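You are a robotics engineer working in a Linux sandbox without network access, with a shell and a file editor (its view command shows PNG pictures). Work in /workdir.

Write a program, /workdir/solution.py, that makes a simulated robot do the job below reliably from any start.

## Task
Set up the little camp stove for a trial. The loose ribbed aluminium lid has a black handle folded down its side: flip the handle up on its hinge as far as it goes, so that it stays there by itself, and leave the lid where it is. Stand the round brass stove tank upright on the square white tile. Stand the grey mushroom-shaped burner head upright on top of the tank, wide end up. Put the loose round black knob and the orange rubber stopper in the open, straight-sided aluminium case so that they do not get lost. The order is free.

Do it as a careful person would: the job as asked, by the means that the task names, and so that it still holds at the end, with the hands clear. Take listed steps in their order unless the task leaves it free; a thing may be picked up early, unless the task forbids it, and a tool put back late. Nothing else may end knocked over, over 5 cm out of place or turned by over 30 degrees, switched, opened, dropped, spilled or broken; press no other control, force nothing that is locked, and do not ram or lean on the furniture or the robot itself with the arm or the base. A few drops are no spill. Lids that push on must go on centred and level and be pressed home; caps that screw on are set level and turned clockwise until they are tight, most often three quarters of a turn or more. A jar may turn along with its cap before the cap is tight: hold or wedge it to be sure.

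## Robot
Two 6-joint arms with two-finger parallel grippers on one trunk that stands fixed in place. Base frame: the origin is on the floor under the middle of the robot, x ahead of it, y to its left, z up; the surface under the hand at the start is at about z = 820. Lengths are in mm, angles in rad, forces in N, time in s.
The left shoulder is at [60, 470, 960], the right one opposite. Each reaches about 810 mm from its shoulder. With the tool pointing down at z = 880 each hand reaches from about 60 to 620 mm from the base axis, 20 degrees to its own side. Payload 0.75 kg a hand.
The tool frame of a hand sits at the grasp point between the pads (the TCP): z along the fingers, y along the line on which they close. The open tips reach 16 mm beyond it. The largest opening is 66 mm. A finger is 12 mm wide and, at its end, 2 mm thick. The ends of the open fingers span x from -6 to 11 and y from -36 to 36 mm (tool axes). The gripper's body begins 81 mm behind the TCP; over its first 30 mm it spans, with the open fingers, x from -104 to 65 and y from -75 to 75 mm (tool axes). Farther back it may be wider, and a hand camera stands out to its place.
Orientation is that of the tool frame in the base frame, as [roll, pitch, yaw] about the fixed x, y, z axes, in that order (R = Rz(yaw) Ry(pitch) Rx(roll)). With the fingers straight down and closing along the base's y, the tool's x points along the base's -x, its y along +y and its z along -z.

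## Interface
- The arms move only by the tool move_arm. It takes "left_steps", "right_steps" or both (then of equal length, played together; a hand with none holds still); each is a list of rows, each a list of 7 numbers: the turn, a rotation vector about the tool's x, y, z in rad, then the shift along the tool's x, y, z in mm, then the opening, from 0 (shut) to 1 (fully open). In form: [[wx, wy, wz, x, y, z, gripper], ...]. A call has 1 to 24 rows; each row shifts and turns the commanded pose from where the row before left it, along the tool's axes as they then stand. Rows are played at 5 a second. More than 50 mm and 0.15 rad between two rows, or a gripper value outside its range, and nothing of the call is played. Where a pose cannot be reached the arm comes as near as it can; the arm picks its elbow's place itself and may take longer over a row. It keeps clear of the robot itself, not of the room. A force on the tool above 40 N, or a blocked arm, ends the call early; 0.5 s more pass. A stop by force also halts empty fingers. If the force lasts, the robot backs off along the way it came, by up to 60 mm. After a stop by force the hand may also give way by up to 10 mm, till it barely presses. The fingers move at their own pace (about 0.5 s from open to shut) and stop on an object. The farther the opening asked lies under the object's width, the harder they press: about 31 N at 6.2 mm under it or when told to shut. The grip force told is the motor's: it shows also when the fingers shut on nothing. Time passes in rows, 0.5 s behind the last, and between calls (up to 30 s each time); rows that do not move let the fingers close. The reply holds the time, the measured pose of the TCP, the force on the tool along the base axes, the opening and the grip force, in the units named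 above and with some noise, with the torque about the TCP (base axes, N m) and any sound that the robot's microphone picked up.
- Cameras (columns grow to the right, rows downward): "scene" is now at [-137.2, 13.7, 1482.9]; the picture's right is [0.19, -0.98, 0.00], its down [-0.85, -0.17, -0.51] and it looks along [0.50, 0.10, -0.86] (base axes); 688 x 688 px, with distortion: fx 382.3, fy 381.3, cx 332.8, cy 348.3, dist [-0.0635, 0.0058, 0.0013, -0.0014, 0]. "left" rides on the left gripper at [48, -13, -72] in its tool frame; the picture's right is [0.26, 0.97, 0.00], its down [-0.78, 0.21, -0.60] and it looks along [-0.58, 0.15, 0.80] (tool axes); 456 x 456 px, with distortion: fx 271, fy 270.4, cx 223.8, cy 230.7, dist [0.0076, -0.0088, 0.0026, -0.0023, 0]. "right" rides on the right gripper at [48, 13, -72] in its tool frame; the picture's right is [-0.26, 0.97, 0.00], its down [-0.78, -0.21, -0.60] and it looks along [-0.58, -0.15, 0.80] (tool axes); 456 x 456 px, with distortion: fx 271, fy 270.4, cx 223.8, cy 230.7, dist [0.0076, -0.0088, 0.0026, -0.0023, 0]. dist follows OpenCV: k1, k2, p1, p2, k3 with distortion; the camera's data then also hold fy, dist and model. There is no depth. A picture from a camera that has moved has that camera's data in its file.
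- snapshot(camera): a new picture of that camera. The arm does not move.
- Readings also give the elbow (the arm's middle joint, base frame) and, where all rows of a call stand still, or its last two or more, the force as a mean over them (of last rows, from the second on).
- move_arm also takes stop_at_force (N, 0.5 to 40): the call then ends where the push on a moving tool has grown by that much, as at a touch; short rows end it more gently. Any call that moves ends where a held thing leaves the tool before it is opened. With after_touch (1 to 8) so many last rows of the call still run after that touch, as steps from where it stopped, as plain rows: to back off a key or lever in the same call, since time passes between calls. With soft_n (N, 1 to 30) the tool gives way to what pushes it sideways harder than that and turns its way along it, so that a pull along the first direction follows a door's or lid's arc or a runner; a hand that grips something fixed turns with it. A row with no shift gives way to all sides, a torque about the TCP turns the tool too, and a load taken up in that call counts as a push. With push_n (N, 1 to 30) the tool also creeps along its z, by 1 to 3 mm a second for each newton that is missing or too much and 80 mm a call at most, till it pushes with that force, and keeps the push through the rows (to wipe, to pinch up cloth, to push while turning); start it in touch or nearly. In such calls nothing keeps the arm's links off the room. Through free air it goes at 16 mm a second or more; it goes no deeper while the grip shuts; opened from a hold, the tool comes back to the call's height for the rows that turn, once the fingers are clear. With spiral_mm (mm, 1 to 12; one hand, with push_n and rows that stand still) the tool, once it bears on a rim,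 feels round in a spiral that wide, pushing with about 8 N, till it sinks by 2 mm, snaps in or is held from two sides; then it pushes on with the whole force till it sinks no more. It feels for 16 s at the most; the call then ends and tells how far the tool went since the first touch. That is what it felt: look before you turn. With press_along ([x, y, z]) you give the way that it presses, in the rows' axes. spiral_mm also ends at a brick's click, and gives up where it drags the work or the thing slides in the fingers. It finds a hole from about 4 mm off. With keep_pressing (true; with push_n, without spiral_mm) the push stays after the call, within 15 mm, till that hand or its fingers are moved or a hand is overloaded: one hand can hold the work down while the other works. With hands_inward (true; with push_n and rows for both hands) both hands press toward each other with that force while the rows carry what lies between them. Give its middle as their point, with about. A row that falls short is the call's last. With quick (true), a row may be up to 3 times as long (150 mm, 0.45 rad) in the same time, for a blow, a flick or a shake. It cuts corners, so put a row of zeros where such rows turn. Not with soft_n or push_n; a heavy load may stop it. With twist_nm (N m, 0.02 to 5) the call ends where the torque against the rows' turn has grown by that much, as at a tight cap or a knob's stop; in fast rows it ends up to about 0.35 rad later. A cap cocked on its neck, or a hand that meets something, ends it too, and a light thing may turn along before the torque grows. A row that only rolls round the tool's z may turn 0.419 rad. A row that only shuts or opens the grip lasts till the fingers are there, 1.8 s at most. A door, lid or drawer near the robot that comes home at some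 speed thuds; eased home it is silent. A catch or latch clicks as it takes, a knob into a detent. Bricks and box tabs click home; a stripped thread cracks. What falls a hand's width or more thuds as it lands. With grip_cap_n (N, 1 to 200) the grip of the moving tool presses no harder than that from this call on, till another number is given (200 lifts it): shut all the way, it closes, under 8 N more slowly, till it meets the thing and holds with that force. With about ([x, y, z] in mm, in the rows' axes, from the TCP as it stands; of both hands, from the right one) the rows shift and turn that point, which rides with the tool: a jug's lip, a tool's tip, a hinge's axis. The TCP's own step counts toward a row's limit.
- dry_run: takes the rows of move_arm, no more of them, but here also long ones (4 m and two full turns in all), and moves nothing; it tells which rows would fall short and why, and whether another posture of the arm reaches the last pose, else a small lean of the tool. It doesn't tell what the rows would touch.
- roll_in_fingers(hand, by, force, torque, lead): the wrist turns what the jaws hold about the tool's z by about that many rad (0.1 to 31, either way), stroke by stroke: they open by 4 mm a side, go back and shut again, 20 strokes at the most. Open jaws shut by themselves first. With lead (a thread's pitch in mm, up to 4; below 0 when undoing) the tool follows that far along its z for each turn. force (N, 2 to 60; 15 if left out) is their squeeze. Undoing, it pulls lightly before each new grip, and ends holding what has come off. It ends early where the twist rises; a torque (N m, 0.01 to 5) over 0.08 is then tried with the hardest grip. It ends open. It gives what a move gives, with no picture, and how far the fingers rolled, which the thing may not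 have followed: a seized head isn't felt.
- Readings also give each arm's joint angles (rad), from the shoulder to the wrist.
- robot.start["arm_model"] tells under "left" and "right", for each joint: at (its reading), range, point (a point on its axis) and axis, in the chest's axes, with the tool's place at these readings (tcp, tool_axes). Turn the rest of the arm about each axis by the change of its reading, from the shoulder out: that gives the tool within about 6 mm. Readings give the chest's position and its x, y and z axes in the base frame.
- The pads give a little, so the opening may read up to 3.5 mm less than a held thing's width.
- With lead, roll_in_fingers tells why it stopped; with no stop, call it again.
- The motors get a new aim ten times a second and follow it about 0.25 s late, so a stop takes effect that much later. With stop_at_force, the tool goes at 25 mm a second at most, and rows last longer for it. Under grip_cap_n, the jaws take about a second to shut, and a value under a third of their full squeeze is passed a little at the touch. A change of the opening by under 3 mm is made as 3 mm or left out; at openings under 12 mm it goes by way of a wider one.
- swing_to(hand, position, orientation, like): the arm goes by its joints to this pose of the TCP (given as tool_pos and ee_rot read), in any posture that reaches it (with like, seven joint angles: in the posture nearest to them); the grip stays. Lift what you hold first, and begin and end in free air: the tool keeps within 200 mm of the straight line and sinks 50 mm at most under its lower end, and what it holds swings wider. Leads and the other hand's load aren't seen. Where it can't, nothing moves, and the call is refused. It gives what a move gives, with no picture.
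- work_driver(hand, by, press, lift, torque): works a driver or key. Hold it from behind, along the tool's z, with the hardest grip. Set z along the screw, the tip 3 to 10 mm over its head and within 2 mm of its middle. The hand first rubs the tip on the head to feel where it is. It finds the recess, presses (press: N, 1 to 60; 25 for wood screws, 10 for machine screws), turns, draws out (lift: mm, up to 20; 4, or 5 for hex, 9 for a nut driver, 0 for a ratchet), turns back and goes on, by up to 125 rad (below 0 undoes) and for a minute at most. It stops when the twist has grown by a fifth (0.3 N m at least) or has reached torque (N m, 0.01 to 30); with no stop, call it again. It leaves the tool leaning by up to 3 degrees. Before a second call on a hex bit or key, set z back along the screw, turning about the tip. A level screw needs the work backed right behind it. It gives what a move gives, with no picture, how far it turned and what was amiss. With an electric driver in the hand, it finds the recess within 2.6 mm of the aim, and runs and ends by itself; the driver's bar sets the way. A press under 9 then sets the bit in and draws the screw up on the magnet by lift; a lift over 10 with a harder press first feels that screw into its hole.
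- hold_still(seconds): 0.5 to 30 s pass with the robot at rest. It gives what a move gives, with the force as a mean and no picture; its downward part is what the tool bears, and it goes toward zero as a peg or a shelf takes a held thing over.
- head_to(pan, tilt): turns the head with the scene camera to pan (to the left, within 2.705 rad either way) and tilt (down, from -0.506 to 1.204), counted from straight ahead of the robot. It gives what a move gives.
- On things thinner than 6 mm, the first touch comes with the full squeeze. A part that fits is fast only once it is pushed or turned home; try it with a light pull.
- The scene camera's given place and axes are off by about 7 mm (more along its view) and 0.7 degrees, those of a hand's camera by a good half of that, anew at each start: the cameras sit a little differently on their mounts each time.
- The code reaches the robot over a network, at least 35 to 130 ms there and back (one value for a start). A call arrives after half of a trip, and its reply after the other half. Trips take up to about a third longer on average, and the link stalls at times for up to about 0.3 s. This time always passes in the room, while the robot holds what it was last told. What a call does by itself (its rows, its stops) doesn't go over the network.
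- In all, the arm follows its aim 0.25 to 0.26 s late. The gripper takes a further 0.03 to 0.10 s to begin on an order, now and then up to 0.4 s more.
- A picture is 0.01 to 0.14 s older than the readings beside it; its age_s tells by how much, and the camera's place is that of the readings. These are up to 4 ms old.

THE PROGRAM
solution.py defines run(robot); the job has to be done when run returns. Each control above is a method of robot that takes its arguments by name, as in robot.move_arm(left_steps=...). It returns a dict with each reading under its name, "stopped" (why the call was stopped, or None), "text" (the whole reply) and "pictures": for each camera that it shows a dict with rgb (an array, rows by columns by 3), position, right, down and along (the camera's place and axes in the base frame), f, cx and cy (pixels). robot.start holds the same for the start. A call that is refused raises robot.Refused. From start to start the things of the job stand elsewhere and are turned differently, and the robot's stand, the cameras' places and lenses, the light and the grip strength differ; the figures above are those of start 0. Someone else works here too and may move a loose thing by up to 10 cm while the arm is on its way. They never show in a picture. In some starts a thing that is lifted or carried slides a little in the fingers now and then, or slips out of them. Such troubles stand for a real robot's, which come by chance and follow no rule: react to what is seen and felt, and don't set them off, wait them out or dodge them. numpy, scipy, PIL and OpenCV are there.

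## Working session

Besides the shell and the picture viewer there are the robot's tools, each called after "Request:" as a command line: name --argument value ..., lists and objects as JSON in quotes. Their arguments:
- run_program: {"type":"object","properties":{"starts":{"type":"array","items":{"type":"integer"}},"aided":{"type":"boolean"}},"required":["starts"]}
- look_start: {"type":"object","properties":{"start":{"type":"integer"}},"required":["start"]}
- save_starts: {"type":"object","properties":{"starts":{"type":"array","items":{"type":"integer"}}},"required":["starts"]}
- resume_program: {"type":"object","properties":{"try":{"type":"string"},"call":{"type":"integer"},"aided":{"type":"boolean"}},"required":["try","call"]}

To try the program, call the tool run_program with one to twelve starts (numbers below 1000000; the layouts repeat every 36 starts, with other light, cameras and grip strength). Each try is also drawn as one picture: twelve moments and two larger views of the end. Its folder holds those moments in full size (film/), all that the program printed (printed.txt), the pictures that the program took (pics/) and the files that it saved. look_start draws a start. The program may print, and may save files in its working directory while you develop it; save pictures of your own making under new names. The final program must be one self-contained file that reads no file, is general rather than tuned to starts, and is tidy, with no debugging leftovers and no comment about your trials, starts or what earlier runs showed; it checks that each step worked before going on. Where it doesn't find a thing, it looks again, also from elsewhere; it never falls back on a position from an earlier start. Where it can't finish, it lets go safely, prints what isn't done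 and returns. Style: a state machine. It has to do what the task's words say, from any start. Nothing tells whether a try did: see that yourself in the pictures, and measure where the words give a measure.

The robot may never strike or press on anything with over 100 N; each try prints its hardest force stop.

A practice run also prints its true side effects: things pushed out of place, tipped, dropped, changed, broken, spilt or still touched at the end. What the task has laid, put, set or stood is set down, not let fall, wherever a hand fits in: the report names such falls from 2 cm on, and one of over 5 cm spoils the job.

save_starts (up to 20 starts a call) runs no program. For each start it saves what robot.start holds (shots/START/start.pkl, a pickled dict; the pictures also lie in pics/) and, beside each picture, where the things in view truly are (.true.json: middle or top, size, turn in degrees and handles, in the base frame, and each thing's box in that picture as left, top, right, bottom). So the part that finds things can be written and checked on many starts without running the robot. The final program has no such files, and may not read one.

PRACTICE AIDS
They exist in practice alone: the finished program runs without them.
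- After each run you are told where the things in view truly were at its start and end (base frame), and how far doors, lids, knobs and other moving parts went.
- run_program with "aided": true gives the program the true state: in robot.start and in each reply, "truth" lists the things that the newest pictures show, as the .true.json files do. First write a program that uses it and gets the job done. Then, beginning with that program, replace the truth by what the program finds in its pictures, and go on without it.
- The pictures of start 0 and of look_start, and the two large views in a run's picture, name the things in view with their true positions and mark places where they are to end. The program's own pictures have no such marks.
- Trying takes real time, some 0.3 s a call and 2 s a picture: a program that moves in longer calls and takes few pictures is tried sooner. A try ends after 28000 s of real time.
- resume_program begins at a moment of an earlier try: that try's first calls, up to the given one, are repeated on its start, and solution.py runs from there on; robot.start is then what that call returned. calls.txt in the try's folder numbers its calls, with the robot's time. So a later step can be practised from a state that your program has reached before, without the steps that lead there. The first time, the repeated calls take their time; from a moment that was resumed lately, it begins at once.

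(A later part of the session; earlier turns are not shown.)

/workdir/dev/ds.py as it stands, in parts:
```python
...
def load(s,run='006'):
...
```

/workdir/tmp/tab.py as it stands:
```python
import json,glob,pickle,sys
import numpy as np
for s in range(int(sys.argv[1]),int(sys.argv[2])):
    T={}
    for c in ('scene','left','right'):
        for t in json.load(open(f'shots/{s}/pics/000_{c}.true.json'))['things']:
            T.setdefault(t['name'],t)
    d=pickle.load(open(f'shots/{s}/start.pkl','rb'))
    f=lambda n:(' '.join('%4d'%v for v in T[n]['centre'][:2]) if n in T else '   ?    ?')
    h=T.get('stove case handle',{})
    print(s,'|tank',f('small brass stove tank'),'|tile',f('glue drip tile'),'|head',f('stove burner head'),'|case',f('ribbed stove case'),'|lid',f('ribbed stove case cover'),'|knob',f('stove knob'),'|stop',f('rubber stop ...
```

View /workdir/start0/pics/000_scene.png

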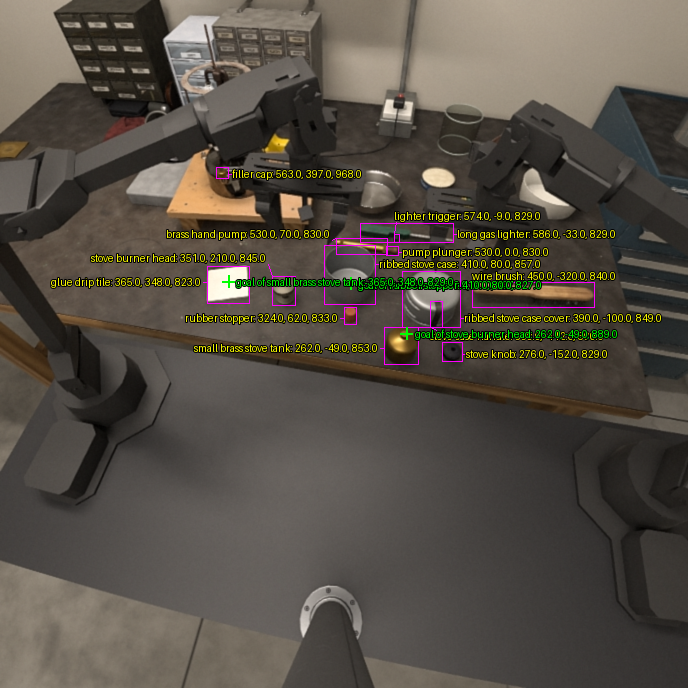

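```bash
cd /workdir; cat dev/t5.py; cat dev/t11.py; python3 tmp/tab.py 0 36; cat dev/ds.py
```

```text
import pickle
from v0 import *
from scipy.optimize import least_squares
from scipy.sparse import lil_matrix
from PIL import Image
np.set_printoptions(linewidth=200,suppress=True,precision=2)
S=[]
def add(key,c,r,d):
    pic=Pic(d); Rt=Rot.from_euler('xyz',r[c+'_ee_rot']).as_matrix(); pt=np.array(r[c+'_tool_pos'])
    pic.p=(pic.p-pt)@Rt; pic.R=Rt.T@pic.R; S.append((key,c,pic,r[c+'_finger_gap']))
for s in range(36):
    st=pickle.load(open(f'../shots/{s}/start.pkl','rb'))
    for c in('left','right'): add((s,c),c,st,st['pictures'][c])
for s in (0,1,2,4,7,9):
    st,log,mv=pickle.load(open(f'../runs/006_start{s}/log.pkl','rb'))
    for c,r,p in log:
        if c!='scene' and 30<r[c+'_finger_gap']<60: add((s,c),c,r,p['pictures'][c])
M={}
for c in('left','right'):
    ps=np.array([p.p for k,cc,p,g in S if cc==c]); Rs=Rot.from_matrix([p.R for k,cc,p,g in S if cc==c]); M[c]=(ps.mean(0),Rs.mean().as_matrix())
    print(c,ps.mean(0),ps.std(0),np.degrees((Rs*Rs.mean().inv()).as_rotvec()).std(0),np.degrees(Rs.mean().as_rotvec()))
keys=sorted({k for k,*_ in S}); ki={k:i for i,k in enumerate(keys)}
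L0=np.array([[[4.4,1.5,16.5],[15.4,22.3,-34]],[[-4.4,0,16.5],[-24,7,-50]],[[4.4,0,16.5],[-4.4,0,16.5]]])
T=[np.linspace(.05,.75,24),np.linspace(.04,.8,24),np.linspace(.2,.8,6)]
def pts(L,g):
    P=[];D=[]
    for sg in(-1,1):
        for l,t in zip(L,T):
            l=(l+[0,g/2,0])*[1,sg,1]; P.append(l[0]+t[:,None]*(l[1]-l[0])); D.append(np.tile(l[1]-l[0],(len(t),1)))
    return np.concatenate(P),np.concatenate(D)
def setp(pic,c,o): pic.p=M[c][0]+o[:3]; pic.R=rot(o[3:])@M[c][1]
def getL(x): 
    L=L0.copy(); L[0,0]=x[0:3]; L[0,1,:2]=x[3:5]; L[1,0]=x[5:8]; L[1,1,:2]=x[8:10]; L[2,0]=[x[0],x[6],x[2]]; L[2,1]=x[5:8]; return L
x=np.r_[L0[0,0],L0[0,1,:2],L0[1,0],L0[1,1,:2],np.zeros(6*len(keys))]; x0=x.copy()
for k,c,pic,g in S:
    if g<60: continue
    gx=cv2.Sobel(pic.img,cv2.CV_32F,1,0)/8; gy=cv2.Sobel(pic.img,cv2.CV_32F,0,1)/8
    P,D=pts(L0,g); setp(pic,c,np.zeros(6)); t=pic.proj(P+D*.01)-pic.proj(P); n=t[:,::-1]*[-1,1]/np.linalg.norm(t,axis=1)[:,None]
    cen=np.repeat([[-5,-g/2-8,-30],[-5,g/2+8,-30]],len(P)//2,0); n*=np.sign(((pic.proj(P)-pic.proj(cen))*n).sum(1))[:,None]
    a=np.arange(-7,7.1,1); G=np.stack(np.meshgrid(a,a,a),-1).reshape(-1,3); uv=np.clip(np.round(pic.proj(P[None]-G[:,None])).astype(int),3,452)
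    e=cv2.GaussianBlur(gx.mean(2),(0,0),1.5)[uv[...,1],uv[...,0]]*n[:,0]+cv2.GaussianBlur(gy.mean(2),(0,0),1.5)[uv[...,1],uv[...,0]]*n[:,1]
    x[10+6*ki[k]:][:3]=G[(e/(abs(e)+4)).mean(1).argmax()]
for sig in (3,2,1.5,1,1):
    obs=[]
    for k,c,pic,g in S:
        setp(pic,c,x[10+6*ki[k]:][:6]); P,D=pts(getL(x),g); uv=pic.proj(P); t=pic.proj(P+D*.01)-uv; n=t[:,::-1]*[-1,1]/np.linalg.norm(t,axis=1)[:,None]
        d,w,st=edge_offsets(pic,uv,n,sig); w=w*(uv>6).all(1)*(uv<449).all(1); obs.append((uv+n*d[:,None],n,np.sqrt(w)))
    def res(x):
        L=getL(x); e=[]
        for (k,c,pic,g),(uv,n,w) in zip(S,obs):
            setp(pic,c,x[10+6*ki[k]:][:6]); e.append(((pic.proj(pts(L,g)[0])-uv)*n).sum(1)*w/.5)
        return np.r_[np.concatenate(e),(x[10:].reshape(-1,6)/[2.5,2.5,2.5,.004,.004,.004]).ravel(),(x-x0)[:10]/1.5]
    m=len(obs[0][0]); sp=lil_matrix((len(res(x)),len(x)),dtype=int); sp[:m*len(S),:10]=1
    for i,(k,*_) in enumerate(S): sp[i*m:(i+1)*m,10+6*ki[k]:16+6*ki[k]]=1
    for j in range(len(x)-10): sp[m*len(S)+j,10+j]=1
    for j in range(10): sp[m*len(S)+len(x)-10+j,j]=1
    r=least_squares(res,x,jac_sparsity=sp,loss='soft_l1',x_scale='jac',max_nfev=15); x=r.x
    print(sig,np.std(r.fun[:m*len(S)])*.5,x[:10])
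O=x[10:].reshape(-1,6); print(O[:,:3].mean(0),O[:,:3].std(0),abs(O[:,:3]).max(0),np.degrees(O[:,3:]).std(0))
print([(k,O[ki[k]][:3]) for k in keys[:6]])
print('q',np.sort([o[2].mean() for o in obs])[:10])
pickle.dump({k:O[ki[k]] for k in keys},open('mounts.pkl','wb'))
import sys,pickle,json,time
exec(open('../src/a_shapes.py').read()+open('../src/b_picture.py').read())
NAMES={'small brass stove tank':'tank','stove burner head':'head','rubber stopper':'stopper','stove knob':'knob','ribbed stove case':'case','ribbed stove case cover':'lid','glue drip tile':'tile'}
T=make_things(); R={n:[] for n in T}; t0=time.time()
for s in range(36):
    st=pickle.load(open(f'../shots/{s}/start.pkl','rb')); pic=Picture(st['pictures']['scene'])
    tr={NAMES[t['name']]:np.array(t['centre'][:2]) for c in('scene','left','right') for t in json.load(open(f'../shots/{s}/pics/000_{c}.true.json'))['things'] if t['name'] in NAMES}
    places=grid(np.arange(170,620,3.),np.arange(-420,520,3.))
    for n,th in T.items():
        near=norm(places-tr[n])<30; stn=[(y,0) for y in th.yaws]
        a=pic.search(th,places[near],TABLE,stn); b=pic.search(th,places[~near],TABLE,stn)
        R[n].append((a[0],b[0]))
        if a[0]<b[0]+.05: print(s,n,'true %.2f'%a[0],'false %.2f'%b[0],b[1].p.round(),tr[n],min((norm(v-b[1].p[:2]).round(),k) for k,v in tr.items()))
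for n,r in R.items(): r=np.array(r); print(n,'true',np.sort(r[:,0])[[0,1,2,5,18]].round(2),'false',np.sort(r[:,1])[[18,-3,-2,-1]].round(2))
print(time.time()-t0)
0 |tank  262  -49 |tile  365  348 |head  351  210 |case  410   80 |lid  390 -100 |knob  276 -152 |stop  324   62 |h [334.0, -113.0, 824.0] [0.22, -0.98, 0.0] [820.0, 826.0]
1 |tank  267  -92 |tile  432  281 |head  257   67 |case  402   42 |lid  390 -200 |knob  295 -179 |stop  332  -87 |h [334.0, -212.0, 824.0] [0.22, -0.98, 0.0] [820.0, 826.0]
2 |tank  301   30 |tile  493  252 |head  302  312 |case  440   85 |lid  440 -100 |knob  306 -125 |stop  322  152 |h [384.0, -113.0, 824.0] [0.22, -0.98, 0.0] [820.0, 826.0]
3 |tank  320  -22 |tile  390  365 |head  367  190 |case  444   93 |lid  440 -100 |knob  321 -109 |stop  351   89 |h [384.0, -113.0, 824.0] [0.22, -0.98, 0.0] [820.0, 826.0]
4 |tank  296  -15 |tile  346  338 |head  288  185 |case  420  106 |lid  390 -150 |knob  281 -115 |stop  300   57 |h [334.0, -162.0, 824.0] [0.22, -0.98, 0.0] [820.0, 826.0]
5 |tank  270  -99 |tile  318  292 |head  404  145 |case  427   11 |lid  390 -150 |knob  285 -178 |stop  235   16 |h [334.0, -163.0, 824.0] [0.22, -0.98, 0.0] [820.0, 826.0]
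6 |tank  419  -88 |tile  450  198 |head  349  236 |case  447   42 |lid  440 -200 |knob  318 -254 |stop  335   46 |h [384.0, -212.0, 824.0] [0.22, -0.98, 0.0] [820.0, 826.0]
7 |tank  253   29 |tile  416  216 |head  319  154 |case  372   28 |lid  390 -100 |knob  242 -129 |stop  239  126 |h [334.0, -113.0, 824.0] [0.22, -0.98, 0.0] [820.0, 826.0]
8 |tank  259   61 |tile  327  364 |head  354  207 |case  405   86 |lid  390 -100 |knob  256 -109 |stop  244  233 |h [334.0, -113.0, 824.0] [0.22, -0.98, 0.0] [820.0, 826.0]
9 |tank  250  -78 |tile  295  230 |head  357  118 |case  384  -11 |lid  390 -200 |knob  254 -181 |stop  271   -3 |h [334.0, -212.0, 824.0] [0.22, -0.98, 0.0] [820.0, 826.0]
10 |tank  281  -12 |tile  303  311 |head  317  189 |case  442   57 |lid  390 -150 |knob  249 -173 |stop  317   82 |h [334.0, -162.0, 824.0] [0.22, -0.98, 0.0] [820.0, 826.0]
11 |tank  328 -103 |tile  403  300 |head  353  125 |case  464   50 |lid  440 -200 |knob  310 -221 |stop  298  -25 |h [384.0, -212.0, 824.0] [0.22, -0.98, 0.0] [820.0, 826.0]
12 |tank  247  -34 |tile  334  335 |head  247  142 |case  441    8 |lid  390 -150 |knob  245 -111 |stop  360  162 |h [334.0, -163.0, 824.0] [0.22, -0.98, 0.0] [820.0, 826.0]
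13 |tank  335 -115 |tile  403  276 |head  300   35 |case  476   47 |lid  440 -200 |knob  324 -213 |stop  366  -18 |h [384.0, -212.0, 824.0] [0.22, -0.98, 0.0] [820.0, 826.0]
14 |tank  274  -22 |tile  404  281 |head  283  160 |case  429   86 |lid  390 -100 |knob  245 -116 |stop  293   62 |h [334.0, -113.0, 824.0] [0.22, -0.98, 0.0] [820.0, 826.0]
15 |tank  288  -30 |tile  427  170 |head  273  188 |case  425   28 |lid  390 -150 |knob  256 -191 |stop  272   41 |h [334.0, -162.0, 824.0] [0.22, -0.98, 0.0] [820.0, 826.0]
16 |tank  309  -60 |tile  485  299 |head  366  274 |case  450  126 |lid  440 -150 |knob  314 -170 |stop  359   81 |h [384.0, -163.0, 824.0] [0.22, -0.98, 0.0] [820.0, 826.0]
17 |tank  306   22 |tile  359  328 |head  394  169 |case  471   41 |lid  440 -100 |knob  308 -106 |stop  330  146 |h [384.0, -112.0, 824.0] [0.22, -0.98, 0.0] [820.0, 826.0]
18 |tank  304  -86 |tile  351  184 |head  341   82 |case  479    3 |lid  440 -200 |knob  289 -170 |stop  370   -9 |h [384.0, -213.0, 824.0] [0.22, -0.98, 0.0] [820.0, 826.0]
19 |tank  295   12 |tile  383  241 |head  250  244 |case  420  109 |lid  390 -100 |knob  294  -84 |stop  268  100 |h [334.0, -112.0, 824.0] [0.22, -0.98, 0.0] [820.0, 826.0]
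20 |tank  305   36 |tile  326  361 |head  340  253 |case  441  106 |lid  440 -100 |knob  319 -101 |stop  319  172 |h [384.0, -113.0, 824.0] [0.22, -0.98, 0.0] [820.0, 826.0]
21 |tank  286  -12 |tile  395  319 |head  335  208 |case  401   62 |lid  390 -150 |knob  258 -165 |stop  240   75 |h [334.0, -163.0, 824.0] [0.22, -0.98, 0.0] [820.0, 826.0]
22 |tank  260   36 |tile  310  346 |head  297  237 |case  414  166 |lid  390 -100 |knob  244  -74 |stop  361   70 |h [334.0, -113.0, 824.0] [0.22, -0.98, 0.0] [820.0, 826.0]
23 |tank  268 -102 |tile  395  372 |head  302  103 |case  412   -4 |lid  390 -150 |knob  269 -183 |stop  254   27 |h [334.0, -162.0, 824.0] [0.22, -0.98, 0.0] [820.0, 826.0]
24 |tank  315   34 |tile  333  361 |head  312  184 |case  460  111 |lid  440 -100 |knob  340 -157 |stop  313  117 |h [384.0, -113.0, 824.0] [0.22, -0.98, 0.0] [820.0, 826.0]
25 |tank  318  -81 |tile  348  283 |head  428  172 |case  442   30 |lid  440 -150 |knob  336 -199 |stop  291   22 |h [384.0, -163.0, 824.0] [0.22, -0.98, 0.0] [820.0, 826.0]
26 |tank  280  -62 |tile  306  298 |head  247   90 |case  416    9 |lid  390 -200 |knob  289 -211 |stop  265    8 |h [334.0, -213.0, 824.0] [0.22, -0.98, 0.0] [820.0, 826.0]
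27 |tank  331  -11 |tile  380  300 |head  324  191 |case  467   65 |lid  440 -100 |knob  312 -123 |stop  324   93 |h [384.0, -113.0, 824.0] [0.22, -0.98, 0.0] [820.0, 826.0]
28 |tank  327  -64 |tile  359  345 |head  311  168 |case  451   78 |lid  440 -150 |knob  321 -159 |stop  342   19 |h [384.0, -162.0, 824.0] [0.22, -0.98, 0.0] [820.0, 826.0]
29 |tank  260  -70 |tile  300  330 |head  281  172 |case  428   61 |lid  390 -150 |knob  257 -154 |stop  254  100 |h [334.0, -162.0, 824.0] [0.22, -0.98, 0.0] [820.0, 826.0]
30 |tank  254  -25 |tile  307  395 |head  248  235 |case  389  160 |lid  390 -100 |knob  255 -140 |stop  375   38 |h [334.0, -112.0, 824.0] [0.22, -0.98, 0.0] [820.0, 826.0]
31 |tank  263  -39 |tile  375  299 |head  273   99 |case  406   47 |lid  390 -150 |knob  271 -169 |stop  241   34 |h [334.0, -162.0, 824.0] [0.22, -0.98, 0.0] [820.0, 826.0]
32 |tank  265  -60 |tile  295  248 |head  320  137 |case  433   17 |lid  390 -150 |knob  273 -154 |stop  272   36 |h [334.0, -162.0, 824.0] [0.22, -0.98, 0.0] [820.0, 826.0]
33 |tank  328  -39 |tile  469  369 |head  335  296 |case  424  125 |lid  440 -150 |knob  296 -151 |stop  284  116 |h [384.0, -163.0, 824.0] [0.22, -0.98, 0.0] [820.0, 826.0]
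34 |tank  300  -37 |tile  425  185 |head  269  232 |case  434   20 |lid  390 -150 |knob  281 -134 |stop  301   48 |h [334.0, -163.0, 824.0] [0.22, -0.98, 0.0] [820.0, 826.0]
35 |tank  268  -85 |tile  418  213 |head  300  203 |case  420  -42 |lid  390 -200 |knob  285 -185 |stop  287   76 |h [334.0, -212.0, 824.0] [0.22, -0.98, 0.0] [820.0, 826.0]
import pickle,json
from v0 import *
from k0 import Chain
MOUNT=pickle.load(open('mounts.pkl','rb'))
M={'left':([48.27,-12.89,-71.94],rot(np.radians([-31.15,-23.97,72.43]))),'right':([48.29,12.73,-72.59],rot(np.radians([-25.68,-33.37,100.78])))}
def box(*rows): return np.array([[x,y,z] for z,x0,x1,y0,y1 in rows for x in(x0,x1) for y in(y0,y1)])
FING=[box((16.4,-1.8,7.9,0,2.3),(-35,-20.5,18.3,5,24),(-57,-28.5,18,7,25)),box((-35,0,18.3,5,24),(-42,0,24,6,25),(-54,0,25,7,25),(-66,-20,20,7,25))]
def fmask(pic,cp,cR,gap):
    p,R=pic.p,pic.R; pic.p,pic.R=cp,cR; m=np.zeros(pic.rgb.shape[:2],np.uint8)
    for part in FING:
        for sg in(-1,1): cv2.fillConvexPoly(m,cv2.convexHull(np.round(pic.proj((part+[0,gap/2,0])*[1,sg,1])).astype(np.int32)),1)
    pic.p,pic.R=p,R; return cv2.dilate(m,np.ones((9,9)))
def load(s,run='006'):
    st,log,mv=pickle.load(open(f'../runs/{run}_start{s}/log.pkl','rb')); out=[]
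    ch={h:Chain(st,h) for h in('left','right')}; known=[st['truth']]
    for c,r,p in [(c,st,st) for c in('left','right')]+log:
        known.append(p['truth']); pic=Pic(p['pictures'][c]); pic.c=c; pic.things=true_things(known); pic.s=s
        if c!='scene':
            o=MOUNT[s,c]; pic.cp=M[c][0]+o[:3]; pic.cR=rot(o[3:])@M[c][1]; pic.mask=fmask(pic,pic.cp,pic.cR,r[c+'_finger_gap'])
            pic.ch=ch[c]; q=np.array(r[c+'_joint angles'])[ch[c].k]; Rt=pic.R@M[c][1].T; pic.q=ch[c].ik(pic.p-Rt@M[c][0],Rt,q); pic.F=r[c+'_wrist_force']
        out.append(pic)
    return out
def edges(pic,sig):
    W=[];N=[];L=[];nm=[];K=[]
    for th in pic.things:
        P,n,k=outline(pic,th,pic.things); W.append(P@th.R.T+th.p); N.append(n); L.append(P); nm+=[th.name]*len(P); K.append(k)
    W=np.concatenate(W);N=np.concatenate(N); uv=pic.proj(W)
    d,w,st=edge_offsets(pic,uv,N,sig); c=(W-pic.p)@pic.R; f=pic.K[0,0]
    g=np.c_[N*f/c[:,2:],-(N*c[:,:2]).sum(1)*f/c[:,2]**2]@pic.R.T
    return dict(W=W,g=g,d=d,w=w,st=st,L=np.concatenate(L),nm=np.array(nm),k=np.concatenate(K),J=np.c_[-g,-np.cross(W-pic.p,g)])
def grav(ch,q):
    p,R,J=ch.fk(q); P=ch.P; A=J[3:].T
    pts=[(P[1]+P[2])/2,(P[2]+P[4])/2,p-R[:,2]*130]; ms=[.8,.8,.7]; tau=np.zeros(6)
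    for j in range(1,6):
        for i,(x,m) in enumerate(zip(pts,ms)):
            if j<=(1,3,5)[i]: tau[j]+=np.cross(x-P[j],[0,0,-9.8e-3*m])@A[j]
    return tau
```

```bash
cd /workdir; ls runs/006_start0/pics | head -80 | tr '\n' ' '; cat tmp/mont.py; python3 - <<'E'
import pickle,numpy as np
from PIL import Image
st,log,mv=pickle.load(open('runs/006_start0/log.pkl','rb'))
ims=[log[i][2]['pictures'][log[i][0]]['rgb'] for i in (4,7,8,9,10,11)]
Image.fromarray(np.vstack([np.hstack(ims[:3]),np.hstack(ims[3:])])).save('tmp/a.png')
print(st['arm_model']['right'])
print(mv[3][3]['text'])
for t in st['truth']: print(t)
E
```

```text
000_left.json 000_left.png 000_right.json 000_right.png 000_scene.json 000_scene.png 002_left.json 002_left.png 004_right.json 004_right.png 005_scene.json 005_scene.png 007_right.json 007_right.png 009_right.json 009_right.png 012_right.json 012_right.png 014_right.json 014_right.png 017_right.json 017_right.png 019_right.json 019_right.png 021_right.json 021_right.png 024_right.json 024_right.png 026_right.json 026_right.png 028_right.json 028_right.png 031_right.json 031_right.png 033_right.json 033_right.png 035_right.json 035_right.png 038_left.json 038_left.png 040_left.json 040_left.png 043_left.json 043_left.png 045_left.json 045_left.png 048_left.json 048_left.png 050_left.json 050_left.png 052_left.json 052_left.png 055_left.json 055_left.png 057_left.json 057_left.png 060_left.json 060_left.png 062_left.json 062_left.png 064_left.json 064_left.png 067_left.json 067_left.png 069_left.json 069_left.png import sys,glob
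from PIL import Image, ImageDraw
def mont(files,out,cols=4,size=456):
    rows=(len(files)+cols-1)//cols
    W=Image.new('RGB',(cols*size,rows*size))
    for i,f in enumerate(files):
        im=Image.open(f).convert('RGB').resize((size,size),Image.LANCZOS)
        ImageDraw.Draw(im).text((3,3),f.split('/')[-1],fill=(255,255,0))
        W.paste(im,((i%cols)*size,(i//cols)*size))
    W.save(out)
if __name__=='__main__':
    mont(sys.argv[4:],sys.argv[1],int(sys.argv[2]),int(sys.argv[3]))
{'at': [1.04632, 0.22253, 0.0, 1.20864, 0.00035, 1.72072, 1.04336], 'range': [[-3.05433, 3.05433], [-1.81514, 1.22173], [0.0, 0.0], [0.03491, 3.10669], [-3.05433, 3.05433], [-1.8326, 2.19911], [-3.05433, 3.05433]], 'point': [[60.0, -470.0, -48.1], [60.0, -470.0, 0.0], [60.0, -470.0, 0.0], [122.2, -362.4, 279.5], [221.4, -191.0, 307.3], [271.0, -105.3, 321.2], [270.4, -106.2, 216.5]], 'axis': [[0.0, 0.0, 1.0], [-0.8656, 0.5007, 0.0], [0.0, 0.0, 0.0], [-0.8656, 0.5007, 0.0], [0.4958, 0.8572, 0.1392], [-0.8656, 0.5007, 0.0003], [-0.0053, -0.0087, -0.9999]], 'slides': [False, False, False, False, False, False, False], 'tcp': [270.0, -107.0, 121.5], 'tool_axes': [[-1.0, -0.0022, 0.0045], [-0.0023, 1.0, -0.0086], [-0.0045, -0.0086, -1.0]]}
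t: 8.6
left_tool_pos: [261.0, 330.7, 1058.0]
left_ee_rot: [-3.14, -0.011, 2.833]
left_wrist_force: [6.4, -5.6, 3.5]
left_ft_torque: [0.2, 0.21, -0.02]
left_finger_gap: 65.9
left_grasp_force: 0.0
left_joint angles: [0.602, -0.372, 0.0, 1.953, 0.005, 1.571, 0.291]
left_elbow: [16.0, 500.0, 1261.1]
right_tool_pos: [277.1, -149.6, 937.3]
right_ee_rot: [3.14, 0.018, -2.166]
right_wrist_force: [0.4, 0.9, 5.9]
right_ft_torque: [-0.27, 0.24, -0.02]
right_finger_gap: 65.9
right_grasp_force: 0.1
right_joint angles: [0.974, 0.154, 0.0, 1.794, 0.002, 1.176, -0.002]
right_elbow: [118.9, -383.0, 1247.2]
right joints allow a turn about the tool's z of: [2.967, -2.967]
chest position: [0.1, -0.0, 959.9]
chest axes: [[1.0, 0.0, 0.0], [0.0, 1.0, 0.0], [0.0, 0.0, 1.0]]
head pan, tilt: [0.194, 1.04]
{'name': 'stove case handle', 'centre': [338.0, -112.0, 860.0], 'handles': [[334.0, -113.0, 866.0]], 'moves': 'turns', 'axis': [0.22, -0.98, 0.0], 'pivot': [334.0, -113.0, 824.0], 'now': -0.0, 'shut_open': [0.0, 90.0]}
{'name': 'stove knob', 'centre': [276.0, -152.0, 829.0], 'size': [36.0, 36.0, 18.0], 'yaw': -54.0, 'tilt': 0, 'foot_top_z': [820.0, 838.0]}
{'name': 'ribbed stove case', 'centre': [410.0, 80.0, 857.0], 'size': [105.0, 105.0, 75.0], 'yaw': -90.0, 'tilt': 0, 'foot_top_z': [820.0, 895.0]}
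{'name': 'rubber stopper', 'centre': [324.0, 62.0, 833.0], 'size': [27.0, 27.0, 26.0], 'yaw': 178.0, 'tilt': 0, 'foot_top_z': [820.0, 846.0]}
{'name': 'small brass stove tank', 'centre': [262.0, -49.0, 853.0], 'size': [62.0, 62.0, 66.0], 'yaw': 86.0, 'tilt': 0, 'foot_top_z': [820.0, 886.0]}
{'name': 'glue drip tile', 'centre': [365.0, 348.0, 823.0], 'size': [90.0, 90.0, 6.0], 'yaw': -160.0, 'tilt': 0, 'foot_top_z': [820.0, 826.0]}
{'name': 'stove burner head', 'centre': [351.0, 210.0, 845.0], 'size': [48.0, 48.0, 50.0], 'yaw': 55.0, 'tilt': 0, 'foot_top_z': [820.0, 870.0]}
{'name': 'ribbed stove case cover', 'centre': [390.0, -100.0, 849.0], 'size': [111.0, 111.0, 58.0], 'yaw': -90.0, 'tilt': 0, 'foot_top_z': [820.0, 878.0]}
{'name': 'pump plunger', 'centre': [530.0, 0.0, 830.0], 'handles': [[530.0, -11.0, 830.0]], 'moves': 'slides', 'axis': [0.0, -1.0, 0.0], 'now': 0.0, 'shut_open': [0.0, 90.0]}
{'name': 'brass hand pump', 'centre': [530.0, 70.0, 830.0], 'size': [20.0, 24.0, 120.0], 'yaw': 90.0, 'tilt': 90, 'foot_top_z': [820.0, 840.0]}
{'name': 'wire brush', 'centre': [450.0, -320.0, 840.0], 'size': [266.0, 30.0, 40.0], 'yaw': -82.0, 'tilt': 0, 'foot_top_z': [820.0, 860.0], 'handles': [[439.0, -245.0, 853.0]]}
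{'name': 'lighter trigger', 'centre': [574.0, -9.0, 829.0], 'moves': 'slides', 'axis': [0.0, 1.0, 0.0], 'now': -0.0, 'shut_open': [0.0, 9.0]}
{'name': 'filler cap', 'centre': [563.0, 397.0, 968.0], 'size': [22.0, 22.0, 18.0], 'yaw': -90.0, 'tilt': 0, 'foot_top_z': [959.0, 977.0]}
{'name': 'long gas lighter', 'centre': [586.0, -33.0, 829.0], 'size': [226.0, 27.0, 19.0], 'yaw': -90.0, 'tilt': 0, 'foot_top_z': [820.0, 839.0]}
{'name': 'fuel valve wheel', 'centre': [654.0, 324.0, 989.0], 'handles': [[654.0, 321.0, 989.0]], 'moves': 'turns', 'axis': [0.05, -1.0, 0.0], 'pivot': [654.0, 326.0, 989.0], 'now': 0.0, 'shut_open': [0.0, 180.0]}
```

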